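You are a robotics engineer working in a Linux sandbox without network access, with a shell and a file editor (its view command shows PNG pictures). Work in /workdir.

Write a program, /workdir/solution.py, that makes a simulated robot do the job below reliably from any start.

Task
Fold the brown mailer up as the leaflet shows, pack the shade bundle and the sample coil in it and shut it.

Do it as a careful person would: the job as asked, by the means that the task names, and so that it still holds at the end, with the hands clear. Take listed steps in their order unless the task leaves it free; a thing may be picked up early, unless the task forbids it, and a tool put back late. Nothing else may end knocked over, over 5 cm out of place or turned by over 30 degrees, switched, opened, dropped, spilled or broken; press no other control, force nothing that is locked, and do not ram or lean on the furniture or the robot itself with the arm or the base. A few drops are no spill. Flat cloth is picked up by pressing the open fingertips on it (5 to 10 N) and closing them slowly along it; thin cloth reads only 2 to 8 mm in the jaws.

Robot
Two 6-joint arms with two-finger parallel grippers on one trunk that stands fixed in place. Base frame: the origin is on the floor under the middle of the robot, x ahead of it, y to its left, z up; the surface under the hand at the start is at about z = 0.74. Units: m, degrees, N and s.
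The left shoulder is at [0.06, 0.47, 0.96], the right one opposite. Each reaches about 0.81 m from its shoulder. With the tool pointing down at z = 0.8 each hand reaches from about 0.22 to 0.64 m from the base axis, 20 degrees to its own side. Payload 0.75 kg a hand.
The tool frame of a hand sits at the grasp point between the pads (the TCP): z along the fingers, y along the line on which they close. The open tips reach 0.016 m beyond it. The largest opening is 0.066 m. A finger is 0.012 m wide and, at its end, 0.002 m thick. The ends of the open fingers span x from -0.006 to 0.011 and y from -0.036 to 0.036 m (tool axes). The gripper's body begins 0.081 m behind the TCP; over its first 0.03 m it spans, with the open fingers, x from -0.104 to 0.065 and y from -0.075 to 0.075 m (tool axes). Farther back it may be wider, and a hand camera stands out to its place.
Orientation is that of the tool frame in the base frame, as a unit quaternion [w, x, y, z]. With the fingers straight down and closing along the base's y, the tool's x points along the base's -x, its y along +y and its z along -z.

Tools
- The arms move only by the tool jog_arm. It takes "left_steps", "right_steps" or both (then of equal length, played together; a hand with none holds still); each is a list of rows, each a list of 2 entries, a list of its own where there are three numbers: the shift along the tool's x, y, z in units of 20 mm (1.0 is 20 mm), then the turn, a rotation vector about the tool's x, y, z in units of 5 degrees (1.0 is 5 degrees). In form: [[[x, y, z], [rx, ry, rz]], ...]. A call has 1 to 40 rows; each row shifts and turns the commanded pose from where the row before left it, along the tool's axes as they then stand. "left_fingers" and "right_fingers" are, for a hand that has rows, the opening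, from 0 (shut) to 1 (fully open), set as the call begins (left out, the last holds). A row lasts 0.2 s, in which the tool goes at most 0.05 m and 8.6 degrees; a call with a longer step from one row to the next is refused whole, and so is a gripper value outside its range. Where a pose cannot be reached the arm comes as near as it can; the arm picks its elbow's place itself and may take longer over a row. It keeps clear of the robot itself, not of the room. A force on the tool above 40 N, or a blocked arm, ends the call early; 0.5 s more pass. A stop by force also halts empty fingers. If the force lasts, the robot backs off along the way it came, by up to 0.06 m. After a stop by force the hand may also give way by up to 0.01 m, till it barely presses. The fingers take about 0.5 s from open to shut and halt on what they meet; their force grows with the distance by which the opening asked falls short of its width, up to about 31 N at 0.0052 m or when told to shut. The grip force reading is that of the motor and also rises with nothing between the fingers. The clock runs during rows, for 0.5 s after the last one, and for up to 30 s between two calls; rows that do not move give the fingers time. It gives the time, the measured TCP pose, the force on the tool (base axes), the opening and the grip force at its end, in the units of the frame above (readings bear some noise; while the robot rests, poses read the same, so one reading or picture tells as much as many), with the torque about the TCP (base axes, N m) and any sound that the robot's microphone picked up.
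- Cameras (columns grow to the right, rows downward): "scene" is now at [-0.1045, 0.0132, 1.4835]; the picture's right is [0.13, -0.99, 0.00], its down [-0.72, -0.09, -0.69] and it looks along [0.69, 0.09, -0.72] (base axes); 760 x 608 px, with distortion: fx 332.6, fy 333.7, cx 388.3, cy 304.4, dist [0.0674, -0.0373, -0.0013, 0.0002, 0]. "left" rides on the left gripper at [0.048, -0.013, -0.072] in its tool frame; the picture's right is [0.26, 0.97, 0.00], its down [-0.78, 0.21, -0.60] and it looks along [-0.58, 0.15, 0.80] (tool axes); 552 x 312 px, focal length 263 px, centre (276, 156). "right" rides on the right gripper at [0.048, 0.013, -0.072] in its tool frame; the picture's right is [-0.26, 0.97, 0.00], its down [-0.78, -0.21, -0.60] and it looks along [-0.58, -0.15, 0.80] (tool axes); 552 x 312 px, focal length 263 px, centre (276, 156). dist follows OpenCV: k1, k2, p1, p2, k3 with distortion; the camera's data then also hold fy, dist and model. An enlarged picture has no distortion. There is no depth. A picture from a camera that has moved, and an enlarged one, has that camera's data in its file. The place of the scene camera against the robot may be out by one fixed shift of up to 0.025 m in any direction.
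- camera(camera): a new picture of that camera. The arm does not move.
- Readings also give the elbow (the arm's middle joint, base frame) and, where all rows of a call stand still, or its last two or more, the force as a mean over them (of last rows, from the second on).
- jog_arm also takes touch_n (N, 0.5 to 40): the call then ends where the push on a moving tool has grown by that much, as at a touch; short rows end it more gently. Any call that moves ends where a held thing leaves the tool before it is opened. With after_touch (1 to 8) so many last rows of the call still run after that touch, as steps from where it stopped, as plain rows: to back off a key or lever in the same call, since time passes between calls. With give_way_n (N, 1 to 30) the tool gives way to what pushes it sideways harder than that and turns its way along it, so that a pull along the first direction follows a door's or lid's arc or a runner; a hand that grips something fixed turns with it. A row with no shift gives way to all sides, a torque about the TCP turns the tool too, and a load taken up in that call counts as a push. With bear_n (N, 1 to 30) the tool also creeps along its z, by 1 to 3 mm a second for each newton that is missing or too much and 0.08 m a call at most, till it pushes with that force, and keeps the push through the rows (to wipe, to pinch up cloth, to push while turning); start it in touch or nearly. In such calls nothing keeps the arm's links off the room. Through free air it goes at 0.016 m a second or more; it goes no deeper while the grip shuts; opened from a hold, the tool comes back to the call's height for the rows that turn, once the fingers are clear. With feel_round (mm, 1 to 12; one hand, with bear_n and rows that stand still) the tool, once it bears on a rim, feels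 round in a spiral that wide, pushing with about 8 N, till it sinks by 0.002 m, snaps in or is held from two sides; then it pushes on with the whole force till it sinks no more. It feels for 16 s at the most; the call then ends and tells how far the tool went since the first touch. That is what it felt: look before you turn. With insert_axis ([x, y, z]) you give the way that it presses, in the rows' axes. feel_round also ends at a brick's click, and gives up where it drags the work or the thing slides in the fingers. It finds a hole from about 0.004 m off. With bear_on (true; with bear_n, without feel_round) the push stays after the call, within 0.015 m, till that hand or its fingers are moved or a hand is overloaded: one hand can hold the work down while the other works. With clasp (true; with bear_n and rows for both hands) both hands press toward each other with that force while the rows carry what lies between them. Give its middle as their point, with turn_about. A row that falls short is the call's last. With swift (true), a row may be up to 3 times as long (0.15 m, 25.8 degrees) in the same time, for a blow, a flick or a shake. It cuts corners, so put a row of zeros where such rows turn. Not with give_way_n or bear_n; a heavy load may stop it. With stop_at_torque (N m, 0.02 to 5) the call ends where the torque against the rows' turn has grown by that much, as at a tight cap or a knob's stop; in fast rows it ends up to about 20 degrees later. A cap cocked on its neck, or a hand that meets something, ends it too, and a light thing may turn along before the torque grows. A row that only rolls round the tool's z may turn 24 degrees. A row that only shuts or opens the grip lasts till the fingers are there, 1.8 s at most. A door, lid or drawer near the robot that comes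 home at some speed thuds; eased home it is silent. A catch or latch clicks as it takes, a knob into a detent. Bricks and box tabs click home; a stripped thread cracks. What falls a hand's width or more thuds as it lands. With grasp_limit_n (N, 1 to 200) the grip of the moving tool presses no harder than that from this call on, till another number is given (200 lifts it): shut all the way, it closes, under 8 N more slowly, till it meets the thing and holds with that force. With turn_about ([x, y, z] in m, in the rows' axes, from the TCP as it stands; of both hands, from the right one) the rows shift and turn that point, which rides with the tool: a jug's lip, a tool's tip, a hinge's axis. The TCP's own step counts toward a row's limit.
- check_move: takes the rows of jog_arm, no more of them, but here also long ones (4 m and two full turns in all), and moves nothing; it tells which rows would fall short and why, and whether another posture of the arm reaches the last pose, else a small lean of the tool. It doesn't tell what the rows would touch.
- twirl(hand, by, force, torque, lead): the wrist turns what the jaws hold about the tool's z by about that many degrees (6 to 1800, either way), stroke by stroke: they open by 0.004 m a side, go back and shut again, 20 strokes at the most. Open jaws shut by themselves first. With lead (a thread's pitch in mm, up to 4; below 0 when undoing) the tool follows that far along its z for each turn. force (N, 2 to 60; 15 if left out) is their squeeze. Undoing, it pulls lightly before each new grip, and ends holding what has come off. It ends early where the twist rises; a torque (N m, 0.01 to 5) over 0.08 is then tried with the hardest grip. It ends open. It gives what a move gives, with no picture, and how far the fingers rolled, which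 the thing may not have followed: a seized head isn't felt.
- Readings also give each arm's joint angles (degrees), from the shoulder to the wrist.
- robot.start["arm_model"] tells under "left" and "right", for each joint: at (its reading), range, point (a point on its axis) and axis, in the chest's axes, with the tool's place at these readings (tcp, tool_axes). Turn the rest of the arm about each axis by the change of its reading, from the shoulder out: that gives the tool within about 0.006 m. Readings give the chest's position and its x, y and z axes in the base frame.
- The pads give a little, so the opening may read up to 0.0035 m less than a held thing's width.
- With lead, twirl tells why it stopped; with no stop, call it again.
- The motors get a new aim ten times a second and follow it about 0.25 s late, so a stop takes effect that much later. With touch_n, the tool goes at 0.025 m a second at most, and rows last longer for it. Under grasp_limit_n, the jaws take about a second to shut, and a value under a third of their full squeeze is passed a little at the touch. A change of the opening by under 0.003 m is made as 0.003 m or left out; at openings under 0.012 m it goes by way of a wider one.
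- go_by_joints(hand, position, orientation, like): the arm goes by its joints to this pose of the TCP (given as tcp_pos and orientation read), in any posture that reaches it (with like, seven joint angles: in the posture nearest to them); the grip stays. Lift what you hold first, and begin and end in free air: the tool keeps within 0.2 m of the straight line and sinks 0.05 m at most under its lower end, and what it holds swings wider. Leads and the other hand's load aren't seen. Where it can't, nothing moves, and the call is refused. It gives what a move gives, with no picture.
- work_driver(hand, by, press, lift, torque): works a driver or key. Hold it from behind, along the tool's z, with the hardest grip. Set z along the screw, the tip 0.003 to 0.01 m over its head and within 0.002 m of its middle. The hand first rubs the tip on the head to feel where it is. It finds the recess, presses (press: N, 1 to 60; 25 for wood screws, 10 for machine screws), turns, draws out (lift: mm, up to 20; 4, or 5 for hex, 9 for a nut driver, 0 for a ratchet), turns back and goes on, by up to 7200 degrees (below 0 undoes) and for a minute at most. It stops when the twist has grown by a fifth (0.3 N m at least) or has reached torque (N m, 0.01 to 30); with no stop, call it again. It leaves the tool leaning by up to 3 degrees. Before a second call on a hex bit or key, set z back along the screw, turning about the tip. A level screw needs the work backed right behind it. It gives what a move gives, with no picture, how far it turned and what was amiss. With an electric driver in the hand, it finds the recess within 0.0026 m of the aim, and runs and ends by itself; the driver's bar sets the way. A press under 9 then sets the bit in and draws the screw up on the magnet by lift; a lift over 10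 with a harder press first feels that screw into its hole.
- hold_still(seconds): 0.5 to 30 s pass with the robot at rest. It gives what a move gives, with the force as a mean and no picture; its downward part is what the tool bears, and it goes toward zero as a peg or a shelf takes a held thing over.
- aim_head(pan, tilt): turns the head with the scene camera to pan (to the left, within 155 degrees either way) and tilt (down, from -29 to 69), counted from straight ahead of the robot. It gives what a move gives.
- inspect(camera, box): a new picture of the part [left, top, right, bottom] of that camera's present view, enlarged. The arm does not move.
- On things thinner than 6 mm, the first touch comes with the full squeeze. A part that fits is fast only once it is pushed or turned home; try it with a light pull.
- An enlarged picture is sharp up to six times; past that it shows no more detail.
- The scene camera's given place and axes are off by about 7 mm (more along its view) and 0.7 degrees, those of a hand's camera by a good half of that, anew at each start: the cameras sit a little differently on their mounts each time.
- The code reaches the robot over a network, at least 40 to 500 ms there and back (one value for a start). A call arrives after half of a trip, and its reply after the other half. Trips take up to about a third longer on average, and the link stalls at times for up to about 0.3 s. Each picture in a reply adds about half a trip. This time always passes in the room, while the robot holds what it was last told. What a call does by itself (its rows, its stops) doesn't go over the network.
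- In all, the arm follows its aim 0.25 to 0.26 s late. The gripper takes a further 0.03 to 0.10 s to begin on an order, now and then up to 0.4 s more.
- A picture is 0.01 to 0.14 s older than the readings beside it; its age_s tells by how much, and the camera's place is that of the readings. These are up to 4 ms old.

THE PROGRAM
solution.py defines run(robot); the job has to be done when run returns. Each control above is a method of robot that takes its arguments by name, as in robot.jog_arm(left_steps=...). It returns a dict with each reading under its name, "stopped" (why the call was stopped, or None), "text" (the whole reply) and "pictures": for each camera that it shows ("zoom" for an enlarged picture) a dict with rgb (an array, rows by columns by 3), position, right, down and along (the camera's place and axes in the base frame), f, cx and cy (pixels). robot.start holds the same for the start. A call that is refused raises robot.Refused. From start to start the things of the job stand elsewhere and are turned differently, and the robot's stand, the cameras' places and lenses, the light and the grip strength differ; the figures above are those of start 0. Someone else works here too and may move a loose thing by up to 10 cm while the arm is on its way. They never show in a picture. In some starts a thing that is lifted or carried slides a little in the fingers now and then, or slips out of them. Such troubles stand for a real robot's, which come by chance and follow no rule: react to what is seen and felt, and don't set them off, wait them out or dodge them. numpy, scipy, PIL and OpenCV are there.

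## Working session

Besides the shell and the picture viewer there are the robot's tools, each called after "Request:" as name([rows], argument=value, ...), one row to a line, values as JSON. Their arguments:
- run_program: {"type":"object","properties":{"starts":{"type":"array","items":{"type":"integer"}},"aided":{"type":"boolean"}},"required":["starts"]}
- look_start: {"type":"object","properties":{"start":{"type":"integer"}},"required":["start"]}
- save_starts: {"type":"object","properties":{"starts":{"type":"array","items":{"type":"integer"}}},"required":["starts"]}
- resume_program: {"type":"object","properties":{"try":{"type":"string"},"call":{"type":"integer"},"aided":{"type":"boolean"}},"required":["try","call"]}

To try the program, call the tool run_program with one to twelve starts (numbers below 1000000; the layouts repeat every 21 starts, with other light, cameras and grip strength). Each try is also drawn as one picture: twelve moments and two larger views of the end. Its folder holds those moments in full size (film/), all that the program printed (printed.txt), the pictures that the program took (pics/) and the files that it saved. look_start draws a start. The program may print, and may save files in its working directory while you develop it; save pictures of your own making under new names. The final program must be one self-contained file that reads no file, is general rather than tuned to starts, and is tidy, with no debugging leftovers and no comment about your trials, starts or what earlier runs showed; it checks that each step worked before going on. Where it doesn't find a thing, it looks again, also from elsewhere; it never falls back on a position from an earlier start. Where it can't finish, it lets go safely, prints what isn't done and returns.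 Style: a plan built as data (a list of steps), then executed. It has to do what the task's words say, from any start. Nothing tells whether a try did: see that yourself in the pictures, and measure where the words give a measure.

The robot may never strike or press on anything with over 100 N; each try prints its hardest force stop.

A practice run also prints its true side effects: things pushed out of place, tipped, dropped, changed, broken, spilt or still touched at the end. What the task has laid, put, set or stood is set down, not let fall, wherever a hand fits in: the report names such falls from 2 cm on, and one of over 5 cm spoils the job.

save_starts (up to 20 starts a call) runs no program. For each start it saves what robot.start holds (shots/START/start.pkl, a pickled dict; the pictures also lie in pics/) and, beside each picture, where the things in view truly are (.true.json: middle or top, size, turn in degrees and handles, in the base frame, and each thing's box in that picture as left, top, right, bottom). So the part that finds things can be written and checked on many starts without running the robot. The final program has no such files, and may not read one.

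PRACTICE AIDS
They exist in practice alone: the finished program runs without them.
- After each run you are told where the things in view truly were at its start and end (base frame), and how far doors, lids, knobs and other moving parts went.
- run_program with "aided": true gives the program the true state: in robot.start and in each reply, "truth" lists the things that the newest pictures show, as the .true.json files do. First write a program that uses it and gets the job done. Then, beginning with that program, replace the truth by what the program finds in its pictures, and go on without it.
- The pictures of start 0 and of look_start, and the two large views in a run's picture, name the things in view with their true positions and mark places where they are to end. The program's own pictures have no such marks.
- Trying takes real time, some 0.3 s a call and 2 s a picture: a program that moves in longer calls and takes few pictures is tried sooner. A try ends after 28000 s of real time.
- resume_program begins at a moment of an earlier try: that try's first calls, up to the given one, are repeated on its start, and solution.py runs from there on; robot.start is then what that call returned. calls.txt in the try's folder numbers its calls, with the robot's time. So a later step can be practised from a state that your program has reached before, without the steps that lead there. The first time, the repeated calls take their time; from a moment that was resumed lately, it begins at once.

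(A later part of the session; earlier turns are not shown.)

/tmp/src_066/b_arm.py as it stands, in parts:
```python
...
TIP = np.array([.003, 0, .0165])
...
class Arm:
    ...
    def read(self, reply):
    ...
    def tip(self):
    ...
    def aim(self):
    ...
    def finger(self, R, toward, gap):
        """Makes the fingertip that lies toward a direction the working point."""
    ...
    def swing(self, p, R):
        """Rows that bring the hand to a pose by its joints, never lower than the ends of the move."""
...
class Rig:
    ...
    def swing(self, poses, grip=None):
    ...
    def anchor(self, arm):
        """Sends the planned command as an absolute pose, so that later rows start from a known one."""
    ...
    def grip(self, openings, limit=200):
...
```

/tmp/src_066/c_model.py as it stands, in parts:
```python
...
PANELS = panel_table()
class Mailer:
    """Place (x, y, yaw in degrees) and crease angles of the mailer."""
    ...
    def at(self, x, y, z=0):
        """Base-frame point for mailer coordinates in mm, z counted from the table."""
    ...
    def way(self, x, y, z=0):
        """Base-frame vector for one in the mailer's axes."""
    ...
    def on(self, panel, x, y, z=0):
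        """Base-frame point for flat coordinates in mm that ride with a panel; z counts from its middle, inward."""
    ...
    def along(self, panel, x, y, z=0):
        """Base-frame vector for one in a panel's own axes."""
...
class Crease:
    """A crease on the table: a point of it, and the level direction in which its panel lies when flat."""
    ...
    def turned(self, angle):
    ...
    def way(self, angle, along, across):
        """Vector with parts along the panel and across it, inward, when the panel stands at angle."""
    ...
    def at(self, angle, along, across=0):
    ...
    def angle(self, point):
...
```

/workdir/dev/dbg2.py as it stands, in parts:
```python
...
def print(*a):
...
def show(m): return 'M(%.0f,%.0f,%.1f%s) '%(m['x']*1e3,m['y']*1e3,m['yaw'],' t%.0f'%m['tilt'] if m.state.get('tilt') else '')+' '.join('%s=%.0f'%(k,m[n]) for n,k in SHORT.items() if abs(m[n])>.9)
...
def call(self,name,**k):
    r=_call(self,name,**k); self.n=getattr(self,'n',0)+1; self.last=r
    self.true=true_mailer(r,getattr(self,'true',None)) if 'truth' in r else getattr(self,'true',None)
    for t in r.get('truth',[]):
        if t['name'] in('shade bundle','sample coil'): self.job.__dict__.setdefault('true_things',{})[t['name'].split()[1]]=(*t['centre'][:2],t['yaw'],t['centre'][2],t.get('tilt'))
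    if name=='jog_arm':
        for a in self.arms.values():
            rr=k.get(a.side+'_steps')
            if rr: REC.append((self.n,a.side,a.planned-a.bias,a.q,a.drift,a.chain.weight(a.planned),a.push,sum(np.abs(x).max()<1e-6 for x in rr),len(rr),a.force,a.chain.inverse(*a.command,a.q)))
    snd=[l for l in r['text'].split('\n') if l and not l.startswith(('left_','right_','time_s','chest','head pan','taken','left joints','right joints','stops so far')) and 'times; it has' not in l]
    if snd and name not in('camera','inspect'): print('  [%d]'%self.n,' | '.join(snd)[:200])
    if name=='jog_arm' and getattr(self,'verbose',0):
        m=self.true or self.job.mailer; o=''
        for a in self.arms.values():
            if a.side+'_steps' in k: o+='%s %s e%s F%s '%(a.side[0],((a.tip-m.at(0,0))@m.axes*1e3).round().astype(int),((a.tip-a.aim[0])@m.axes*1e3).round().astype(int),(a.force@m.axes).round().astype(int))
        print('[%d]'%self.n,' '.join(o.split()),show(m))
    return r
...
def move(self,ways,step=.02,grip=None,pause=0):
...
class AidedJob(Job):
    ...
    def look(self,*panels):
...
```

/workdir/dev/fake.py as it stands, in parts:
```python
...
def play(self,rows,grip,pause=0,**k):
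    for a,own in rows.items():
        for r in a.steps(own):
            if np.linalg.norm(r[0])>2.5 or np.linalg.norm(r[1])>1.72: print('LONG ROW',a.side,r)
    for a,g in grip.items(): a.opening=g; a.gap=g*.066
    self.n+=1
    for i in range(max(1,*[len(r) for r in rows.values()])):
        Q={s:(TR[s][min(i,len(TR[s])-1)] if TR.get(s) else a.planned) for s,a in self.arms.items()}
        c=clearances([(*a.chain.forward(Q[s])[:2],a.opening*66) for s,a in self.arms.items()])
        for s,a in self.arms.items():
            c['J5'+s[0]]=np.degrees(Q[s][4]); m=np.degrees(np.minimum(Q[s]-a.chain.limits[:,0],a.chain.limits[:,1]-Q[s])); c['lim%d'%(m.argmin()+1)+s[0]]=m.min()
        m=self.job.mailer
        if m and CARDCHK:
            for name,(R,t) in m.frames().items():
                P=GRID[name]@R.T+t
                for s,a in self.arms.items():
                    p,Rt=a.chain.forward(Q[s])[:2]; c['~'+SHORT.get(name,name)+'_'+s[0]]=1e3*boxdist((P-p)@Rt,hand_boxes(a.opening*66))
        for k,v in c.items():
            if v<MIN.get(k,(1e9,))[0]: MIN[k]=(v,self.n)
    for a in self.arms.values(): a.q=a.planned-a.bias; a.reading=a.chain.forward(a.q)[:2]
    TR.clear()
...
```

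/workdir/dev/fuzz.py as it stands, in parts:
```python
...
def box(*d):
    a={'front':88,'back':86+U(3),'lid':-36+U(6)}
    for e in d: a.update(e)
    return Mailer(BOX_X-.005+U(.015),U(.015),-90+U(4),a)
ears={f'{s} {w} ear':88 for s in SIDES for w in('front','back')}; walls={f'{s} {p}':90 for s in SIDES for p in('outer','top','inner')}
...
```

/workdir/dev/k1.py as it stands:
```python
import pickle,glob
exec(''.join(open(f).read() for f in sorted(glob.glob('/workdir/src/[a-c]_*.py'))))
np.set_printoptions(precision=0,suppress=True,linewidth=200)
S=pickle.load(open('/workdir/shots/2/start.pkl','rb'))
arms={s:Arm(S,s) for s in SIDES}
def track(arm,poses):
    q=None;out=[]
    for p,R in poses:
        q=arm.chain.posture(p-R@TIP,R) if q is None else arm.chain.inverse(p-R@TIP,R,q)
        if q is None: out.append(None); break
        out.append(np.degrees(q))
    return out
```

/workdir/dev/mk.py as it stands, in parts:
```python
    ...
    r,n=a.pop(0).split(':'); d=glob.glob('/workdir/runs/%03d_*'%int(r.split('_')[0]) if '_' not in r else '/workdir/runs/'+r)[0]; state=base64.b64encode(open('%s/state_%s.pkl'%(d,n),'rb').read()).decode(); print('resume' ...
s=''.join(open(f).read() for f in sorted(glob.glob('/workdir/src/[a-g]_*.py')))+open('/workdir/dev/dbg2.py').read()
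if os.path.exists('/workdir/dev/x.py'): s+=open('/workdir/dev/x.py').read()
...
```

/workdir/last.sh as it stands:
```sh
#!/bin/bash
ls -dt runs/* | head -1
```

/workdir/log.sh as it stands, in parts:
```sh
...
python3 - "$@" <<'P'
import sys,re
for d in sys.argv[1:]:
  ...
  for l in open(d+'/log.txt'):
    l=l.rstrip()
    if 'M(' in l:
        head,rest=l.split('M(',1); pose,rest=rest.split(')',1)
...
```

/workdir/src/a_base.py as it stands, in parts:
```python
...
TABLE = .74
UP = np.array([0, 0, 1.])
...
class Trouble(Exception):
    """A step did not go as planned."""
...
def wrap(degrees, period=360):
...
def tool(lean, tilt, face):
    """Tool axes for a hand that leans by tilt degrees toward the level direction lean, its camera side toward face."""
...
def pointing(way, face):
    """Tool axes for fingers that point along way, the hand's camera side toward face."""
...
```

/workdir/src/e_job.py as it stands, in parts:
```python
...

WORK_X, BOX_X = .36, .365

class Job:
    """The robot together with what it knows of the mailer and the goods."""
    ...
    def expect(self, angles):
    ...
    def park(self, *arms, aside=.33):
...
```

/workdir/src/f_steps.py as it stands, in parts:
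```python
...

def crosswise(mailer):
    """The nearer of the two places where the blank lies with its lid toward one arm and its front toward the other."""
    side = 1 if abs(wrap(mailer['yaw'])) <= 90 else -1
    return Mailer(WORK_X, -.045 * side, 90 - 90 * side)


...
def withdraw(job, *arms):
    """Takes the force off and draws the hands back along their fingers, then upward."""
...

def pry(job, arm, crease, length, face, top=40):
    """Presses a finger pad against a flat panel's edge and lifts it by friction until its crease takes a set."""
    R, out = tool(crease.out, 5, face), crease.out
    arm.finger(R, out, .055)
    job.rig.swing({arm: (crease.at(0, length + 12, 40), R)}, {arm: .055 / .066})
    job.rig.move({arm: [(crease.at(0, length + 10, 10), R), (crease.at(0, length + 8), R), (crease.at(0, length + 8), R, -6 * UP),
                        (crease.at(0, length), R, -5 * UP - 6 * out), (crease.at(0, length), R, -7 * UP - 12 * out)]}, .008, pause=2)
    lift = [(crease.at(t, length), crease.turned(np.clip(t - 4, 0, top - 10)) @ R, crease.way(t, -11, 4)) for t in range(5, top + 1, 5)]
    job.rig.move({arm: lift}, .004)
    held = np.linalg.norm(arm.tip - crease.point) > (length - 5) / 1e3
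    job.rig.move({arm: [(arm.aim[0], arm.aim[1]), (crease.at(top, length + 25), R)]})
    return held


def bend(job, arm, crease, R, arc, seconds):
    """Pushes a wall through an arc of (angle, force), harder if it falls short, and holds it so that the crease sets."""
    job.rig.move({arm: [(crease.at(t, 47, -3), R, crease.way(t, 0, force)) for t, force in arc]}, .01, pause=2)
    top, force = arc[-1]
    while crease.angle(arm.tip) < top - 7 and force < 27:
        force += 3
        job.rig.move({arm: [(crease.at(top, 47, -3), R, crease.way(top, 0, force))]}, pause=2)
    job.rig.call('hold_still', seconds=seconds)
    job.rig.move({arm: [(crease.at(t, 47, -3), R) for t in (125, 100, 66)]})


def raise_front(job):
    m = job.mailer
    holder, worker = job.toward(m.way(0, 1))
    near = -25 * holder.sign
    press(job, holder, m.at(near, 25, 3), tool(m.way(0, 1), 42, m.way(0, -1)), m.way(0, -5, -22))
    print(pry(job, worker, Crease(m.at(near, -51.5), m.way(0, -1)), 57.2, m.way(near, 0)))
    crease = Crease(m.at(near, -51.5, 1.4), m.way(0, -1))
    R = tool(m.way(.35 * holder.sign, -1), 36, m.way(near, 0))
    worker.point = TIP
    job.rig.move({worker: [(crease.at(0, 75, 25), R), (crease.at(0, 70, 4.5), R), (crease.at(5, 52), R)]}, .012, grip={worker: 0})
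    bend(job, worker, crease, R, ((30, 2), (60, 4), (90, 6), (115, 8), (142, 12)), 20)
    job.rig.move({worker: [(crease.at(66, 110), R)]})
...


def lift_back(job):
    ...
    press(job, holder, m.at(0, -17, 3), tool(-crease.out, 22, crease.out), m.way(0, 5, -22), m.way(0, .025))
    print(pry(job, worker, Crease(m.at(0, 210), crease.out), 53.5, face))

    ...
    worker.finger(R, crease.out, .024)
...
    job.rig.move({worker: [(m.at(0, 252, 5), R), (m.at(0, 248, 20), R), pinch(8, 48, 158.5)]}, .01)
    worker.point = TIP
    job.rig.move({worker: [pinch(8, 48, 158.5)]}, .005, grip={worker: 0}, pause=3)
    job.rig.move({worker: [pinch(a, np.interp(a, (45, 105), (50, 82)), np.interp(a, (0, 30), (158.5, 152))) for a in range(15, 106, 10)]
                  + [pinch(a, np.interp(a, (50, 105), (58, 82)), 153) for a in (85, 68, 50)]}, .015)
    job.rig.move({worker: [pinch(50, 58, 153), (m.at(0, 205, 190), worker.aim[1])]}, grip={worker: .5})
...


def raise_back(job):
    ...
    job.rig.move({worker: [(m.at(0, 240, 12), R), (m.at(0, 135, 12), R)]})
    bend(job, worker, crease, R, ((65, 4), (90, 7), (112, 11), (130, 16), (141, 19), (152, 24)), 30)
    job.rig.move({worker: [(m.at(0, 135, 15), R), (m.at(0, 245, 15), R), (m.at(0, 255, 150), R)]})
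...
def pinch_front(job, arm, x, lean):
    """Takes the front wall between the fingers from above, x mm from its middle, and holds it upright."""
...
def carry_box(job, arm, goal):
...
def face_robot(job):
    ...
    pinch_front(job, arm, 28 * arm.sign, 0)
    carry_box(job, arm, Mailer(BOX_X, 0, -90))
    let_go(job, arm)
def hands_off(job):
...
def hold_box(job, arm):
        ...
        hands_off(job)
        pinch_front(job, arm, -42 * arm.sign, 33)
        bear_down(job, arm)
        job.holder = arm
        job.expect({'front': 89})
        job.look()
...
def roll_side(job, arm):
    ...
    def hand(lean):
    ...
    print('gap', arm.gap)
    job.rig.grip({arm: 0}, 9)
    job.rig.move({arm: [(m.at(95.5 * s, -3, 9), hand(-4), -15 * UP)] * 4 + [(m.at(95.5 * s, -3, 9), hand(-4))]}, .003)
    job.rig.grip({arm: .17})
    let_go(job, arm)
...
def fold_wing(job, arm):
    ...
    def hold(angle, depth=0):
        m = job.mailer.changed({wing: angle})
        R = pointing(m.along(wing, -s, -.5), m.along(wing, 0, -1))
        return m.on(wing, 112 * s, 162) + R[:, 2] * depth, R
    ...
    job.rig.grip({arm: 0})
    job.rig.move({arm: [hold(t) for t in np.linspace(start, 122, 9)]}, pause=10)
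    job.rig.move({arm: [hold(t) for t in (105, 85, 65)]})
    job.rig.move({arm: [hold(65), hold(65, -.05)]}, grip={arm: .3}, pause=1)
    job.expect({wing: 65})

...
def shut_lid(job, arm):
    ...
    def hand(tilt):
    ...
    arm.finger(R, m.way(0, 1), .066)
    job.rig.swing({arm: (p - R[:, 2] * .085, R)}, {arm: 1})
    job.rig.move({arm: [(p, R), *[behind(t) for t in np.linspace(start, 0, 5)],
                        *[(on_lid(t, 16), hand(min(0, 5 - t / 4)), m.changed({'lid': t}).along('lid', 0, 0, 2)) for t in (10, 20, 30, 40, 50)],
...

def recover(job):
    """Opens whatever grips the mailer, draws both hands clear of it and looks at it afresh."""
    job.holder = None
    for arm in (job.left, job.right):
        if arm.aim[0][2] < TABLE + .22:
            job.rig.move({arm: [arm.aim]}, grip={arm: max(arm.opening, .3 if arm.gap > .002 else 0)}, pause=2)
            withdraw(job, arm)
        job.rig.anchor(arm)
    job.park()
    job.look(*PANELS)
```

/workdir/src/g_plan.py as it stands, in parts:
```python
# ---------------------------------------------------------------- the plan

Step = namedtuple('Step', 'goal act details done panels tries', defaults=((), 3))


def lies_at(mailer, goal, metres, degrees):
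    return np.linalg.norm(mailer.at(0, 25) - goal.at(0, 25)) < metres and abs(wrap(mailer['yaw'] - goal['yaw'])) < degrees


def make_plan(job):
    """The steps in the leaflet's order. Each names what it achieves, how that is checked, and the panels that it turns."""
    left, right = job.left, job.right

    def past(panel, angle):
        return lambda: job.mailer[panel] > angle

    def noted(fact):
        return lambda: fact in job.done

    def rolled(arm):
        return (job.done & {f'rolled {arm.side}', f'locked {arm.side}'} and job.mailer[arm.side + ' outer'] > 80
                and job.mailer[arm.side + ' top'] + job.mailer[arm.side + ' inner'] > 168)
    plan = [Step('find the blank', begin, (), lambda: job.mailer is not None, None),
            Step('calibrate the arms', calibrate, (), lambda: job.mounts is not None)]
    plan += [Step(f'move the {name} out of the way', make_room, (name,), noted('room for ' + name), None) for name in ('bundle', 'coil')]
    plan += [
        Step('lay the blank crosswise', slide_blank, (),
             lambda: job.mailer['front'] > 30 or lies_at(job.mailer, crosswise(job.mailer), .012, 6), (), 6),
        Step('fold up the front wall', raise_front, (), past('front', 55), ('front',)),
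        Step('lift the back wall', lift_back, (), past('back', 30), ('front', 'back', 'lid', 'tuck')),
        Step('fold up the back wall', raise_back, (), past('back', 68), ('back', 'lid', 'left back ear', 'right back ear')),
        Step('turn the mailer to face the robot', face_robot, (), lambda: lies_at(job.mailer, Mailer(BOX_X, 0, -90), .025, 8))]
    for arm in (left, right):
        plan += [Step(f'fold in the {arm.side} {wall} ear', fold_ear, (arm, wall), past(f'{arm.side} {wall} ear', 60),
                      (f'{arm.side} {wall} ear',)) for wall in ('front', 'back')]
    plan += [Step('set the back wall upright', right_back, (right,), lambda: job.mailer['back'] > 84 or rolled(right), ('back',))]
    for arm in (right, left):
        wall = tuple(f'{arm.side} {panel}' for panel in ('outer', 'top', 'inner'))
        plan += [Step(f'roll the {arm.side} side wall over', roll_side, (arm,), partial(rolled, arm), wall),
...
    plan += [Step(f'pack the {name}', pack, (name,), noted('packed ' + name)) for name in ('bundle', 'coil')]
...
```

```bash
cd /workdir; python3 - <<'P'
s=open('src/f_steps.py').read()
s=s.replace("def pry(job, arm, crease, length, face, top=40):","def pry(job, arm, crease, length, face, top):")
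s=s.replace("np.clip(t - 4, 0, top - 10)","min(t - 4, 22)")
s=s.replace("""    held = np.linalg.norm(arm.tip - crease.point) > (length - 5) / 1e3
""","""    held = np.linalg.norm(arm.tip - crease.point) * 1e3 - length
""")
s=s.replace("57.2, m.way(near, 0)))","57.2, m.way(near, 0), 55))").replace("53.5, face))","53.5, face, 45))")
s=s.replace("(crease.at(0, 75, 25), R), (crease.at(0, 70, 4.5), R), (crease.at(5, 52), R)","(crease.at(0, 85, 35), R), (crease.at(0, 70, 7), R), (crease.at(9, 54), R)")
s=s.replace("((30, 2), (60, 4), (90, 6)","((40, 2), (65, 4), (90, 6)")
s=s.replace("R = pointing(m.along(wing, -s, -.5)","R = pointing(m.along(wing, -s, -.7)")
open('src/f_steps.py','w').write(s)
s=open('dev/dbg2.py').read()
s=s.replace("if name=='jog_arm' and getattr(self,'verbose',0):","if name=='jog_arm' and self.job.mailer:")
s=s.replace("print('[%d]'%self.n,' '.join(o.split()),show(m))","print(('[%d]' if getattr(self,'verbose',0) else '~[%d]')%self.n,' '.join(o.split()),show(m))")
open('dev/dbg2.py','w').write(s)
s=open('log.sh').read()
s=s.replace("import sys,re","import sys,re,os\nA,B=map(int,os.environ.get('V','0:0').split(':'))").replace("    l=l.rstrip()\n","    l=l.rstrip(); n=re.match(r' *[~=]* ?\\[?(\\d+)[\\] ]',l); cur_n=int(n.group(1)) if n and l[0] in '~=[ ' else globals().get('cur_n',0)\n    if l[:1]=='~' and not B or B and not A<=cur_n<=B: continue\n")
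open('log.sh','w').write(s)
P
python3 dev/mk.py 071_start0:79 'raise_front!' look 'lift_back!' look 'raise_back!'
```

```text
resume runs/071_start0 79
```

Request:
resume_program(try="runs/071_start0", call=79, aided=true)

```text
start 0: the program ran to its end; ended at 342 s after 35 calls; force stops 0; side effects: none; picture: runs/074_start0/film.png
truly, at the start (base frame, m): brown mailer middle [0.385, -0.103, 0.741], turned -122.0 degrees; shade bundle middle [0.428, -0.404, 0.748], turned -104.0 degrees; brown mailer inside top [0.388, -0.105, 0.743], turned -122.0 degrees; sample coil middle [0.318, 0.335, 0.749], turned 111.0 degrees; brown mailer left front ear middle [0.377, 0.035, 0.741], turned to -0.0 degrees (shut 90.0, open 0.0); brown mailer left outer wall middle [0.45, 0.002, 0.741], turned to -0.0 degrees (shut 90.0, open 0.0); brown mailer left wall top middle [0.468, 0.029, 0.741], turned to -0.0 degrees (shut 90.0, open 0.0); brown mailer left inner wall middle [0.485, 0.056, 0.741], turned to -0.0 degrees (shut 90.0, open 0.0); brown mailer front wall middle [0.317, -0.06, 0.741], turned to 0.0 degrees (shut 90.0, open 0.0); brown mailer right wall top middle [0.302, -0.234, 0.741], turned to -0.0 degrees (shut 90.0, open 0.0); brown mailer right outer wall middle [0.319, -0.207, 0.741], turned to -0.0 degrees (shut 90.0, open 0.0); brown mailer right inner wall middle [0.285, -0.262, 0.741], turned to -0.0 degrees (shut 90.0, open 0.0); brown mailer right back ear middle [0.392, -0.24, 0.741], turned to 0.0 degrees (shut 90.0, open 0.0); brown mailer left back ear middle [0.512, -0.05, 0.741], turned to 0.0 degrees (shut 90.0, open 0.0); brown mailer right front ear middle [0.258, -0.155, 0.741], turned to -0.0 degrees (shut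 90.0, open 0.0); brown mailer right lid wing middle [0.466, -0.276, 0.741], turned to 0.0 degrees (shut 90.0, open 0.0)
truly, at the end (base frame, m): brown mailer middle [0.352, 0.046, 0.741], turned -177.0 degrees; shade bundle middle [0.525, -0.4, 0.748], turned -104.0 degrees; brown mailer inside top [0.352, 0.042, 0.743], turned -177.0 degrees; sample coil middle [0.502, 0.333, 0.749], turned 112.0 degrees; brown mailer lid middle [0.357, -0.036, 0.84], turned to -36.1 degrees (shut 90.0, open 0.0); brown mailer tuck flap middle [0.359, -0.082, 0.901], turned to 1.0 degrees (shut 90.0, open 0.0); brown mailer front wall middle [0.348, 0.127, 0.744], turned to 4.0 degrees (shut 90.0, open 0.0); brown mailer back wall middle [0.355, -0.006, 0.771], turned to 88.9 degrees (shut 90.0, open 0.0); brown mailer right lid wing middle [0.253, -0.042, 0.84], turned to 0.1 degrees (shut 90.0, open 0.0); brown mailer left lid wing middle [0.46, -0.031, 0.84], turned to 0.1 degrees (shut 90.0, open 0.0); brown mailer right front ear middle [0.235, 0.12, 0.743], turned to 0.1 degrees (shut 90.0, open 0.0); brown mailer left front ear middle [0.46, 0.132, 0.743], turned to 0.0 degrees (shut 90.0, open 0.0); brown mailer right back ear middle [0.247, -0.024, 0.769], turned to -35.0 degrees (shut 90.0, open 0.0); brown mailer right outer wall middle [0.229, 0.04, 0.742], turned to 0.0 degrees (shut 90.0, open 0.0); brown mailer left back ear middle [0.464, -0.012, 0.769], turned to -35.0 degrees (shut 90.0, open 0.0); brown mailer left outer wall middle [0.475, 0.053, 0.742], turned to 0.0 degrees (shut 90.0, open 0.0)
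truly, parts that move: brown mailer left front ear turns from 90 (shut) to 0 (open) degrees: -0 at the start, -0 to -0 on the way, 0 at the end; brown mailer left outer wall turns from 90 (shut) to 0 (open) degrees: -0 at the start, -0 to 0.2 on the way, 0 at the end; brown mailer left wall top turns from 90 (shut) to 0 (open) degrees: -0 at the start, -0 to -0 on the way, -0 at the end; brown mailer left inner wall turns from 90 (shut) to 0 (open) degrees: -0 at the start, -0 to -0 on the way, -0 at the end; brown mailer front wall turns from 90 (shut) to 0 (open) degrees: 0 at the start, 0 to 4 on the way, 4 at the end; brown mailer right wall top turns from 90 (shut) to 0 (open) degrees: -0 at the start, -0 to -0 on the way, -0 at the end; brown mailer right outer wall turns from 90 (shut) to 0 (open) degrees: -0 at the start, -0 to 0.1 on the way, 0 at the end; brown mailer right inner wall turns from 90 (shut) to 0 (open) degrees: -0 at the start, -0 to -0 on the way, -0 at the end
```

```bash
cd /workdir; ./log.sh | cut -c1-150
```

```text
#### runs/074_start0
== raise_front
[80] r [ 25 26 103] e[0 1 0] F[3 4 2] M(354,45,-176.3) 
[81] r [24 26 7] e[-1 -1 4] F[-3 3 18] M(354,47,-176.6) 
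[82] l [ 26 -119 41] e[ 0 -1 1] F[ 2 -4 2] M(354,47,-176.6) 
[83] l [ 29 -106 0] e[3 0 0] F[ 3 -15 6] M(354,47,-176.6) 
[84] l [ 41 -70 44] e[14 13 -3] F[ 5 -11 2] M(355,46,-176.6) F=4
[85] l [ 26 -98 68] e[ 0 -1 0] F[-3 5 -2] M(355,46,-176.6) 
-7.059325661014611
[86] l [ 28 -104 10] e[ 1 -1 0] F[ 4 -3 2] M(355,46,-176.6) 
[87] l [ 36 -11 29] e[10 5 -3] F[ 3 -5 2] M(355,46,-176.6) 
[89] l [ 25 -71 45] e[-1 0 2] F[-3 4 -3] M(354,47,-176.6) 
[90] l [ 25 -94 102] e[0 0 1] F[-4 4 -1] M(354,47,-176.6) 
[91] r [ 25 60 126] e[ 1 -1 -1] F[ 1 0 -3] M(354,47,-176.6) 
   saved 91
== look
[92] look M(354,47,-176.6) 
   saved 92
== lift_back
[93] l [ 0 7 103] e[ 0 -1 0] F[ 3 -5 0] M(354,47,-176.6) 
[94] l [ 1 -17 4] e[1 0 1] F[-3 -1 14] M(354,47,-176.6) 
[95] r [ 1 274 41] e[ 1 -1 1] F[-1 -1 1] M(354,47,-176.6) 
[96] r [ -1 263 1] e[ 0 -1 1] F[ 4 15 9] M(354,47,-176.9) 
[97] r [ 0 258 34] e[-2 9 -4] F[ 2 16 -2] M(354,48,-176.3) Lid=8 T=15
[98] r [ -1 266 56] e[-1 -1 0] F[-4 -4 -2] M(354,48,-176.6) Lid=0 T=4
4.465683223497926
[99] r [ 0 273 6] e[0 0 2] F[3 2 3] M(354,48,-176.6) 
[100] r [ -2 241 53] e[-1 3 -1] F[ 0 2 -4] M(353,48,-176.6) Lid=8 B=10
[101] r [ -1 230 59] e[ 0 -7 5] F[-2 -6 2] M(353,48,-176.6) T=25 B=7
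[102] r [ -1 168 153] e[ 2 -3 -1] F[-5 -5 -1] M(352,46,-176.9) Lid=3 T=4 B=50
[103] r [ -3 203 191] e[ 0 -1 1] F[-4 -4 -1] M(352,46,-176.9) Lid=0 T=1 B=41
[104] l [ 0 -38 136] e[ 1 -1 -1] F[ 1 -1 -2] M(352,46,-176.9) 
   saved 104
== look
[105] look M(352,46,-176.9) 
   saved 105
== raise_back
[106] l [ 2 7 103] e[ 2 -1 0] F[ 3 -4 0] M(352,46,-176.9) 
[107] l [ 2 -18 4] e[ 2 -1 1] F[-2 -2 16] M(352,46,-176.9) 
[108] r [ 1 249 171] e[ 1 -1 1] F[-4 -1 -2] M(352,46,-176.9) 
[109] r [ 0 135 13] e[0 0 1] F[4 3 3] M(352,46,-176.9) B=49
[110] r [ 9 10 30] e[ 9 -2 4] F[ 5 17 23] M(352,47,-176.9) Lid=-58 B=148 Lbe=-29 Rbe=-29
[112] r [-1 73 44] e[-1 -2 0] F[-4 -4 -3] M(352,47,-176.9) Lid=-36 B=98 Lbe=-35 Rbe=-35
[113] r [ 0 256 149] e[ 0 0 -1] F[ 1 1 -3] M(352,47,-176.9) B=89
[114] l [ 0 -36 136] e[ 0 -1 0] F[ 1 0 -3] M(352,46,-176.6) 
   saved 114
```

```bash
cd /workdir; python3 - <<'P'
s=open('src/f_steps.py').read()
a=s.index('def pry'); b=s.index('def bend')
new='''def pry(job, arm, crease, length, face, top):
    """Presses a finger pad against a flat panel's edge and lifts it by friction until its crease takes a set."""
    R, out = tool(crease.out, 5, face), crease.out
    arm.finger(R, out, .055)
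    job.rig.swing({arm: (crease.at(0, length + 12, 40), R)}, {arm: .055 / .066})
    for down in (8, 10, 12, 10):
        job.rig.move({arm: [(crease.at(0, length + 10, 10), R), (crease.at(0, length + 6), R), (crease.at(0, length + 6), R, -down * UP)]
                      + [(crease.at(0, length), R, -z * UP - x * out) for z, x in ((down, 14), (down + 7, 7), (down, 14), (4, 14))]}, .008)
        contact = np.linalg.norm(arm.tip - crease.point)
        for angles in ((1, 3, 5, 8, 12, 16, 20), range(25, top + 1, 5)):
            job.rig.move({arm: [(crease.at(t, length), crease.turned(np.clip(t - 4, 0, 22)) @ R, crease.way(t, -14, min(t, 4)))
                                for t in angles]}, .004)
            held = np.linalg.norm(arm.tip - crease.point) > contact - .004
            print('pry', round(contact * 1e3, 1), round(np.linalg.norm(arm.tip - crease.point) * 1e3, 1))
            if not held:
                break
        job.rig.move({arm: [arm.aim, (crease.at(angles[-1], length + 28), R)]})
        if held:
            return
    raise Trouble('the edge slips off the finger')


'''
s=s[:a]+new+s[b:]
s=s.replace("    print(pry(job, worker, Crease(m.at(near, -51.5), m.way(0, -1)), 57.2, m.way(near, 0), 55))","    if m['front'] < 20:\n        pry(job, worker, Crease(m.at(near, -51.5), m.way(0, -1)), 57.2, m.way(near, 0), 50)")
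s=s.replace("    print(pry(job, worker, Crease(m.at(0, 210), crease.out), 53.5, face, 45))","    if m.on('tuck', 0, 263)[2] < TABLE + .02:\n        pry(job, worker, Crease(m.at(0, 210), crease.out), 53.5, face, 45)")
s=s.replace("""    worker.point = TIP
    job.rig.move({worker: [(crease.at(0, 85, 35), R), (crease.at(0, 70, 7), R), (crease.at(9, 54), R)]}, .012, grip={worker: 0})""","""    worker.point = TIP
    job.rig.swing({worker: (crease.at(0, 90, 45), R)}, {worker: 0})
    job.rig.move({worker: [(crease.at(0, 70, 7), R), (crease.at(9, 54), R)]}, .012)""")
s=s.replace("""    job.rig.move({worker: [(m.at(0, 278, 25), R), (m.at(0, 272, 4.5), R)]}, grip={worker: .024 / .066})
    job.rig.move({worker: [(m.at(0, 252, 5), R),""","""    job.rig.swing({worker: (m.at(0, 285, 40), R)}, {worker: .024 / .066})
    job.rig.move({worker: [(m.at(0, 272, 4.5), R)]})
    job.rig.move({worker: [(m.at(0, 252, 5), R),""")
open('src/f_steps.py','w').write(s)
P
python3 dev/mk.py 071_start0:79 'raise_front!' look 'lift_back!'
```

```text
resume runs/071_start0 79
```

Request:
resume_program(try="runs/071_start0", call=79, aided=true)

```text
start 0: the program ran to its end; ended at 289 s after 29 calls; force stops 0; side effects: none; picture: runs/075_start0/film.png
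truly, at the start (base frame, m): brown mailer middle [0.385, -0.103, 0.741], turned -122.0 degrees; shade bundle middle [0.428, -0.404, 0.748], turned -104.0 degrees; brown mailer inside top [0.388, -0.105, 0.743], turned -122.0 degrees; sample coil middle [0.318, 0.335, 0.749], turned 111.0 degrees; brown mailer left front ear middle [0.377, 0.035, 0.741], turned to -0.0 degrees (shut 90.0, open 0.0); brown mailer left outer wall middle [0.45, 0.002, 0.741], turned to -0.0 degrees (shut 90.0, open 0.0); brown mailer left wall top middle [0.468, 0.029, 0.741], turned to -0.0 degrees (shut 90.0, open 0.0); brown mailer left inner wall middle [0.485, 0.056, 0.741], turned to -0.0 degrees (shut 90.0, open 0.0); brown mailer front wall middle [0.317, -0.06, 0.741], turned to 0.0 degrees (shut 90.0, open 0.0); brown mailer right wall top middle [0.302, -0.234, 0.741], turned to -0.0 degrees (shut 90.0, open 0.0); brown mailer right outer wall middle [0.319, -0.207, 0.741], turned to -0.0 degrees (shut 90.0, open 0.0); brown mailer right inner wall middle [0.285, -0.262, 0.741], turned to -0.0 degrees (shut 90.0, open 0.0); brown mailer right back ear middle [0.392, -0.24, 0.741], turned to 0.0 degrees (shut 90.0, open 0.0); brown mailer left back ear middle [0.512, -0.05, 0.741], turned to 0.0 degrees (shut 90.0, open 0.0); brown mailer right front ear middle [0.258, -0.155, 0.741], turned to -0.0 degrees (shut 90.0, open 0.0); brown mailer right lid wing middle [0.466, -0.276, 0.741], turned to 0.0 degrees (shut 90.0, open 0.0)
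truly, at the end (base frame, m): brown mailer middle [0.352, 0.046, 0.741], turned -177.0 degrees; shade bundle middle [0.525, -0.4, 0.748], turned -104.0 degrees; brown mailer inside top [0.352, 0.042, 0.743], turned -177.0 degrees; sample coil middle [0.502, 0.333, 0.749], turned 112.0 degrees; brown mailer tuck flap middle [0.361, -0.144, 0.864], turned to 1.1 degrees (shut 90.0, open 0.0); brown mailer front wall middle [0.349, 0.108, 0.769], turned to 68.6 degrees (shut 90.0, open 0.0); brown mailer lid middle [0.359, -0.087, 0.813], turned to 0.8 degrees (shut 90.0, open 0.0); brown mailer right front ear middle [0.237, 0.103, 0.767], turned to -1.0 degrees (shut 90.0, open 0.0); brown mailer left front ear middle [0.461, 0.114, 0.767], turned to -1.0 degrees (shut 90.0, open 0.0); brown mailer back wall middle [0.356, -0.028, 0.761], turned to 40.8 degrees (shut 90.0, open 0.0); brown mailer left lid wing middle [0.462, -0.082, 0.813], turned to 0.1 degrees (shut 90.0, open 0.0); brown mailer right lid wing middle [0.255, -0.092, 0.813], turned to 0.1 degrees (shut 90.0, open 0.0); brown mailer right outer wall middle [0.229, 0.04, 0.742], turned to 0.1 degrees (shut 90.0, open 0.0); brown mailer left outer wall middle [0.475, 0.052, 0.742], turned to 0.2 degrees (shut 90.0, open 0.0); brown mailer right back ear middle [0.243, -0.032, 0.76], turned to 0.1 degrees (shut 90.0, open 0.0); brown mailer left back ear middle [0.468, -0.021, 0.76], turned to 0.1 degrees (shut 90.0, open 0.0)
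truly, parts that move: brown mailer left front ear turns from 90 (shut) to 0 (open) degrees: -0 at the start, -14.5 to -0 on the way, -1 at the end; brown mailer left outer wall turns from 90 (shut) to 0 (open) degrees: -0 at the start, -0 to 0.2 on the way, 0.2 at the end; brown mailer left wall top turns from 90 (shut) to 0 (open) degrees: -0 at the start, -0 to -0 on the way, -0 at the end; brown mailer left inner wall turns from 90 (shut) to 0 (open) degrees: -0 at the start, -0 to -0 on the way, 0 at the end; brown mailer front wall turns from 90 (shut) to 0 (open) degrees: 0 at the start, 0 to 141.8 on the way, 68.6 at the end; brown mailer right wall top turns from 90 (shut) to 0 (open) degrees: -0 at the start, -0 to -0 on the way, -0 at the end; brown mailer right outer wall turns from 90 (shut) to 0 (open) degrees: -0 at the start, -0 to 0.1 on the way, 0.1 at the end; brown mailer right inner wall turns from 90 (shut) to 0 (open) degrees: -0 at the start, -0 to -0 on the way, -0 at the end
```

```bash
cd /workdir; ./log.sh | cut -c1-150
```

```text
#### runs/075_start0
== raise_front
[80] r [ 25 26 103] e[0 1 0] F[3 4 2] M(354,45,-176.3) 
[81] r [24 26 7] e[-1 -1 4] F[-3 3 18] M(354,47,-176.6) 
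[82] l [ 26 -119 41] e[ 0 -1 1] F[ 2 -4 2] M(354,47,-176.6) 
[83] l [ 29 -106 0] e[3 1 0] F[ 0 -13 -1] M(354,47,-176.6) 
[84] l [ 30 -105 16] e[ 4 -1 -4] F[ 5 -20 1] M(355,46,-176.6) F=17
pry 56.7 57.1
[85] l [ 31 -89 41] e[ 4 -2 -2] F[ 6 -21 9] M(355,46,-176.9) F=47
pry 56.7 56.8
[86] l [ 27 -105 66] e[-1 0 1] F[-3 4 -2] M(355,46,-176.9) F=20
[87] l [ 28 -141 47] e[ 1 -1 1] F[-3 2 -3] M(355,46,-176.9) 
[88] l [ 29 -105 11] e[ 1 -1 1] F[ 3 -3 2] M(355,46,-176.9) 
[89] l [ 30 -15 33] e[4 0 1] F[ 4 -10 7] M(355,46,-176.9) F=140 Lfe=-9 Rfe=-9
[91] l [ 27 -72 42] e[ 1 0 -1] F[-4 3 -3] M(355,46,-176.9) F=85 Lfe=-1 Rfe=-1
[92] l [ 28 -94 102] e[1 1 0] F[-4 3 -3] M(355,46,-176.9) 
[93] r [ 27 58 127] e[ 3 -1 0] F[ 0 0 -3] M(354,46,-176.9) 
   saved 93
== look
[94] look M(354,46,-176.9) F=84
   saved 94
== lift_back
[95] l [ 1 7 103] e[ 1 -1 0] F[ 4 -5 1] M(354,46,-176.9) 
[96] l [ 1 -16 4] e[0 1 1] F[-5 1 13] M(355,47,-177.2) F=69
[97] r [ 2 276 40] e[1 0 0] F[-1 -2 1] M(355,47,-176.9) 
[98] r [ 0 263 0] e[ 1 -2 0] F[ 2 13 -1] M(354,48,-177.2) 
[99] r [ 1 261 18] e[ 0 -1 0] F[ 4 19 3] M(354,48,-176.6) Lid=3 T=11
pry 51.1 52.7
[100] r [ -1 259 31] e[-1 8 -7] F[ 2 19 0] M(354,49,-176.9) Lid=6 T=17
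pry 51.1 55.2
[101] r [ 0 271 57] e[-1 0 -1] F[-4 -4 -2] M(354,49,-176.9) Lid=0 T=5
[102] r [ 1 287 40] e[ 1 -1 0] F[-1 -1 1] M(354,49,-176.9) 
[103] r [ 0 275 4] e[ 0 0 -1] F[3 1 3] M(354,49,-176.9) 
[104] r [ -1 242 52] e[-2 3 -2] F[ 0 3 -5] M(354,49,-176.9) Lid=8 B=9
[105] r [ -1 232 57] e[ 0 -7 3] F[-3 -6 2] M(353,48,-176.9) T=25 B=6
[106] r [ -1 169 153] e[ 2 -3 0] F[-5 -6 -2] M(352,46,-177.2) Lid=3 T=4 B=49
[107] r [ -2 205 190] e[1 0 0] F[-4 -3 0] M(352,46,-177.2) Lid=0 T=1 B=41
[108] l [ 0 -37 137] e[ 1 -1 1] F[ 0 0 -3] M(352,46,-177.2) 
   saved 108
```

```bash
cd /workdir; python3 - <<'P'
s=open('src/f_steps.py').read()
def rep(a,b):
    global s
    assert s.count(a)==1,(a,s.count(a)); s=s.replace(a,b)
rep("53.5, face, 45)","53.5, face, 60)")
rep("""    while crease.angle(arm.tip) < top - 7 and force < 27:
        force += 3
""","""    while crease.angle(arm.tip) < top - 6 and force < 26 and np.linalg.norm(arm.force) < 30:
        force += 2
""")
rep("(130, 16), (141, 19), (152, 24)), 30)","(130, 14), (141, 15), (152, 15)), 30)")
rep("""    job.rig.grip({arm: 0}, 9)
    job.rig.move({arm: [(m.at(95.5 * s, -3, 9), hand(-4), -15 * UP)] * 4 + [(m.at(95.5 * s, -3, 9), hand(-4))]}, .003)
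""","""    job.rig.grip({arm: 0}, 11)
    height = arm.tip[2]
    for force in range(12, 31, 4):
        job.rig.move({arm: [(*arm.aim, -force * UP)]}, pause=1)
        if 'click' in job.rig.heard or arm.tip[2] < height - .005 or np.linalg.norm(arm.force) > 30:
            break
    job.rig.move({arm: [(arm.aim[0] - UP * .003, arm.aim[1])]})
""")
rep("""        pinch_front(job, arm, -42 * arm.sign, 33)
""","""        pinch_front(job, arm, -42 * arm.sign, 33)
        if not lies_at(job.mailer, FACING, .005, 2):
            carry_box(job, arm, FACING)
""")
rep("carry_box(job, arm, Mailer(BOX_X, 0, -90))","carry_box(job, arm, FACING)")
rep("""def crosswise(mailer):""","""def lies_at(mailer, goal, metres, degrees):
    return np.linalg.norm(mailer.at(0, 25) - goal.at(0, 25)) < metres and abs(wrap(mailer['yaw'] - goal['yaw'])) < degrees


def crosswise(mailer):""")
rep("""    job.rig.swing({arm: (p - R[:, 2] * .085, R)}, {arm: 1})
    job.rig.move({arm: [(p, R),""","""    job.rig.swing({arm: (p + UP * .08 + m.way(.03 * s, 0), tool(m.way(s, 0), 30, m.way(s, 0)))}, {arm: 1})
    job.rig.move({arm: [(p, R),""")
a=s.index('def recover')
s=s[:a]+'''def recover(job):
    """Opens the fingers, draws the hands clear of the mailer, the holding one last, and looks at it afresh."""
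    for arm in sorted((job.left, job.right), key=lambda arm: arm is job.holder):
        if arm.aim[0][2] < TABLE + .22:
            job.rig.move({arm: [arm.aim]}, grip={arm: max(arm.opening, arm.gap / .066 + .1, .3)}, pause=2)
            withdraw(job, arm)
        job.rig.anchor(arm)
    job.holder = None
    job.park()
    job.look(*PANELS)


'''
s=s.replace("max(arm.opening, arm.gap / .066 + .1, .3)","np.clip(arm.gap / .066 + .25, 0, 1)")
open('src/f_steps.py','w').write(s)
s=open('src/e_job.py').read()
rep("WORK_X, BOX_X = .36, .365","WORK_X, FACING = .36, Mailer(.365, 0, -90)")
open('src/e_job.py','w').write(s)
open('src/g_plan.py','w').write('''# ---------------------------------------------------------------- the plan

Step = namedtuple('Step', 'goal act details done panels tries', defaults=((), 3))


def make_plan(job):
    """Stages of steps in the leaflet's order. A step names what it achieves, how that is checked, and the panels it turns."""
    left, right = job.left, job.right

    def past(panel, angle):
        return lambda: job.mailer[panel] > angle

    def noted(fact):
        return lambda: fact in job.done

    def rolled(arm):
        return (job.done & {f'rolled {arm.side}', f'locked {arm.side}'} and job.mailer[arm.side + ' outer'] > 80
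                and job.mailer[arm.side + ' top'] + job.mailer[arm.side + ' inner'] > 168)

    def ears(arm):
        return [Step(f'fold in the {arm.side} {wall} ear', fold_ear, (arm, wall), past(f'{arm.side} {wall} ear', 60),
                     (f'{arm.side} {wall} ear',)) for wall in ('front', 'back')]

    def side_wall(arm):
        wall = tuple(f'{arm.side} {panel}' for panel in ('outer', 'top', 'inner'))
        return [Step(f'roll the {arm.side} side wall over', roll_side, (arm,), partial(rolled, arm), wall, 5),
                Step(f'lock the {arm.side} side wall', seat_side, (arm,), noted(f'locked {arm.side}'), wall)]

    def wing(arm):
        name = arm.side + ' wing'
        return [Step(f'fold the {name}', fold_wing, (arm,), past(name, 50), (name,)),
                Step(f'crease the {name}', crease_wing, (arm,), past(name, 87), (name,))]
    face = Step('turn the mailer to face the robot', face_robot, (), lambda: job.holder or lies_at(job.mailer, FACING, .04, 12))
    upright = Step('set the back wall upright', right_back, (right,),
                   lambda: job.mailer['back'] > 84 or job.mailer['right outer'] > 80, ('back',))
    return [
        [Step('find the blank', begin, (), lambda: job.mailer is not None, None),
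         Step('calibrate the arms', calibrate, (), lambda: job.mounts is not None)],
        [*(Step(f'move the {name} out of the way', make_room, (name,), noted('room for ' + name), None) for name in GOODS),
         Step('lay the blank crosswise', slide_blank, (),
              lambda: job.mailer['front'] > 30 or lies_at(job.mailer, crosswise(job.mailer), .012, 6), (), 8),
         Step('fold up the front wall', raise_front, (), past('front', 55), ('front',)),
         Step('lift the back wall', lift_back, (), past('back', 30), ('front', 'back', 'lid', 'tuck')),
         Step('fold up the back wall', raise_back, (), past('back', 78), ('back', 'lid', 'left back ear', 'right back ear'))],
        [face, *ears(left), *ears(right), upright, *side_wall(right), *side_wall(left)],
        [face, *(Step(f'pack the {name}', pack, (name,), noted('packed ' + name)) for name in GOODS)],
        [face, Step('fold the tuck flap', fold_tuck, (right,), past('tuck', 50), ('tuck',)), *wing(right), *wing(left)],
        [Step('shut the lid', shut_lid, (left,), past('lid', 86), ('lid', 'tuck'))]]


def carry_out(job, step):
    try:
        step.act(job, *step.details)
        if step.panels is not None:
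            job.park()
            job.look(*step.panels)
    except Trouble as trouble:
        print(f'Could not {step.goal}: {trouble}')
        recover(job)


def complete(job, stage):
    """Works on the first step of a stage that does not hold until all do. Returns the step that it gave up on, if any."""
    tries = Counter()
    while True:
        step = next((step for step in stage if not step.done()), None)
        if step is None or tries[step.goal] == step.tries:
            return step
        tries[step.goal] += 1
        carry_out(job, step)


def run(robot):
    job = Job(robot)
    for stage in make_plan(job):
        failed = complete(job, stage)
        if failed:
            print(f'Not done: {failed.goal}, and all that follows it.')
            hands_off(job)
            return
''')
s=open('src/e_job.py').read()
rep("WORK_X, FACING","GOODS = ('bundle', 'coil')\nWORK_X, FACING")
open('src/e_job.py','w').write(s)
P
sed -i 's/BOX_X-.005+U(.015)/.360+U(.014)/' dev/fuzz.py; python3 dev/fuzz.py 10 raise_front lift_back wing shut; python3 dev/mk.py plan; python3 dev/fake.py 1 | grep -v '^~' | tail -3
```

```text
raise_front | hands=-3@pry+16 
lift_back |  | BAD 1 left arm cannot foll +17 (375,-58,-6,lid 0)
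fold_wing left | -stepl=-21@fold_wing+13 lim2l=11@fold_wing+13 | BAD 8 left arm cannot foll +13 (346,6,-88,lid -35) left arm cannot foll +13 (353,10,-89,lid -38) left arm cannot foll +13 (356,1,-91,lid -41)
crease_wing left |  
shut_lid left | hands=30@shut_lid+34 lim2l=14@shut_lid+25 
fold_wing right | -stepr=-20@fold_wing+14 lim2r=2@fold_wing+13 | BAD 6 right arm cannot fol +13 (347,5,-91,lid -39) right arm cannot fol +13 (354,14,-89,lid -37) right arm cannot fol +13 (356,2,-90,lid -32)
crease_wing right |  
shut_lid right | hands=30@shut_lid+34 lim2r=11@shut_lid+25 
gap 0.0
    J5l=24@239 hands=33@241
Not done: lock the right side wall, and all that follows it.
```

```bash
cd /workdir; cat > /tmp/k.py <<'E'
exec(open('/workdir/dev/k1.py').read())
arm=arms['right']; s=1; rng=np.random.default_rng(0); U=lambda a:rng.uniform(-a,a)
P=[(.360+U(.014),U(.012),-90+U(4),-36+U(7),88+U(2)) for _ in range(25)]
for sched in([-.5]*4,[-.6]*4,[-.6,-.7,-.55,-.45],[-.65,-.7,-.5,-.35],[-.7,-.75,-.55,-.4]):
  for end in(122,112):
    mn5=[];mn3=[];mx2=[]
    for pos in P:
        def hold(angle):
            m=Mailer(*pos[:3],{'back':pos[4],'lid':pos[3],'right wing':angle}); w='right wing'; b=np.interp(angle,(0,55,90,122),sched)
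            return m.on(w,112*s,162),pointing(m.along(w,-s,b),m.along(w,0,-1))
        T=track(arm,[hold(t) for t in np.linspace(0,end,25)])
        if T[-1] is None: mn3.append(-99); continue
        T=np.array(T); mn5.append(T[:,4].min()); mn3.append(T[:,2].min()); mx2.append(T[:,1].max())
    print(sched,end,'J5',np.sort(mn5)[:3],'J3',np.sort(mn3)[:4],'J2',max(mx2).round())
print(np.degrees(arm.chain.limits))
E
python3 /tmp/k.py | sed 's/\. / /g; s/  */ /g'
```

```text
[-0.5, -0.5, -0.5, -0.5] 122 J5 [ 9 11 14.] J3 [-99 -99 22 25.] J2 66.0
[-0.5, -0.5, -0.5, -0.5] 112 J5 [ 9 11 14.] J3 [48 48 51 52.] J2 53.0
[-0.6, -0.6, -0.6, -0.6] 122 J5 [16 18 21.] J3 [-99 -99 -99 -99.] J2 69.0
[-0.6, -0.6, -0.6, -0.6] 112 J5 [16 18 21.] J3 [43 43 46 48.] J2 54.0
[-0.6, -0.7, -0.55, -0.45] 122 J5 [22 24 26.] J3 [15 21 27 28.] J2 70.0
[-0.6, -0.7, -0.55, -0.45] 112 J5 [22 24 26.] J3 [49 49 52 53.] J2 54.0
[-0.65, -0.7, -0.5, -0.35] 122 J5 [22 24 25.] J3 [29 32 34 34.] J2 64.0
[-0.65, -0.7, -0.5, -0.35] 112 J5 [22 24 25.] J3 [53 53 55 56.] J2 55.0
[-0.7, -0.75, -0.55, -0.4] 122 J5 [25 27 28.] J3 [24 27 31 32.] J2 66.0
[-0.7, -0.75, -0.55, -0.4] 112 J5 [25 27 28.] J3 [50 51 53 54.] J2 55.0
[[-175 175.]
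 [-104 70.]
 [ 2 178.]
 [-175 175.]
 [-105 126.]
 [-175 175.]]
```

```bash
cd /workdir; python3 - <<'P'
s=open('src/f_steps.py').read()
def rep(a,b):
    global s
    assert s.count(a)==1,(a,s.count(a)); s=s.replace(a,b)
rep("m.along(wing, -s, -.7)","m.along(wing, -s, -.68)")
rep("np.linspace(start, 122, 9)]}, pause=10)","np.linspace(start, 113, 9)]}, pause=15)")
rep("for t in (105, 85, 65)]","for t in (100, 80, 62)]")
rep("[hold(65), hold(65, -.05)]","[hold(62), hold(62, -.05)]")
rep("job.expect({wing: 65})","job.expect({wing: 62})")
rep("np.clip(t - 4, 0, 22)","np.clip(t - 4, 0, 17)")
open('src/f_steps.py','w').write(s)
P
sed -i "s/    self.n+=1$/    self.n+=1; self.heard+='click'/" dev/fake.py
cat > /tmp/k.py <<'E'
exec(open('/workdir/dev/k1.py').read())
for pos in ((.375,-.058,-6),(.345,-.03,6)):
  m=Mailer(*pos); worker=arms['left']
  for dx in (0,.3):
    crease, face = Crease(m.at(0, 51.5, 1.4), m.way(0, 1)), m.way(-worker.sign, 0)
    def pinch(angle, slope, radius):
        return crease.at(angle, radius) + crease.way(slope, .0415, 0), tool(m.way(dx,1), 90 - slope, face)
    print(*track(worker,[(m.at(0,285,40),tool(m.way(dx,1),42,face)),(m.at(0,252,5),tool(m.way(dx,1),42,face))]+[pinch(a, np.interp(a, (45, 105), (50, 82)), 155) for a in range(5, 106, 20)]))
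E
python3 /tmp/k.py | sed 's/\. / /g; s/  */ /g'
```

```text
[ 16 31 114 63 48 -40.] [ 20 37 112 70 44 -44.] [ 24 31 111 62 44 -31.] [ 26 24 109 56 47 -20.] [ 30 20 104 51 49 -9.] [40 22 89 30 55 19.] [49 32 66 15 70 39.] None
[ 15 36 104 51 59 -29.] [ 20 42 101 55 55 -30.] [ 23 36 101 51 56 -21.] [ 25 30 99 48 60 -13.] [29 27 94 46 63 -4.] [38 27 81 31 67 19.] [48 36 59 17 77 38.] None
[ 17 19 142 90 38 -61.] [ 23 28 138 103 37 -69.] [ 28 19 136 90 32 -49.] [ 30 10 134 74 33 -27.] [ 34 6 127 61 34 -8.] [ 44 9 110 28 42 33.] [52 20 86 11 59 54.] [58 39 53 4 81 64.]
[ 15 23 133 68 46 -43.] [ 20 31 129 77 43 -47.] [ 24 23 128 69 42 -32.] [ 27 15 126 60 45 -18.] [ 31 11 120 54 48 -4.] [ 41 12 104 32 52 28.] [50 22 82 16 64 50.] [57 40 51 6 83 63.]
```

```bash
cd /workdir; python3 - <<'P'
s=open('src/f_steps.py').read()
def rep(a,b):
    global s
    assert s.count(a)==1,(a,s.count(a)); s=s.replace(a,b)
rep("np.interp(a, (45, 105), (50, 82)), np.interp(a, (0, 30), (158.5, 152))) for a in range(15, 106, 10)]","np.interp(a, (45, 100), (50, 77)), np.interp(a, (0, 30), (158.5, 152))) for a in range(20, 101, 10)]")
rep("np.interp(a, (50, 105), (58, 82)), 153)","np.interp(a, (50, 100), (58, 77)), 153)")
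open('src/f_steps.py','w').write(s)
P
python3 dev/fuzz.py 25 lift_back fold_wing; python3 dev/mk.py plan; python3 dev/fake.py 1 | grep -v '^~' | tail -2
```

```text
lift_back |  
fold_wing left | -stepl=-17@fold_wing+13 lim2l=5@fold_wing+13 
fold_wing right | -stepr=-15@fold_wing+13 lim2r=8@fold_wing+13 
  [292] click
    J5r=24@275 hands=30@291 lim2l=15@281
```

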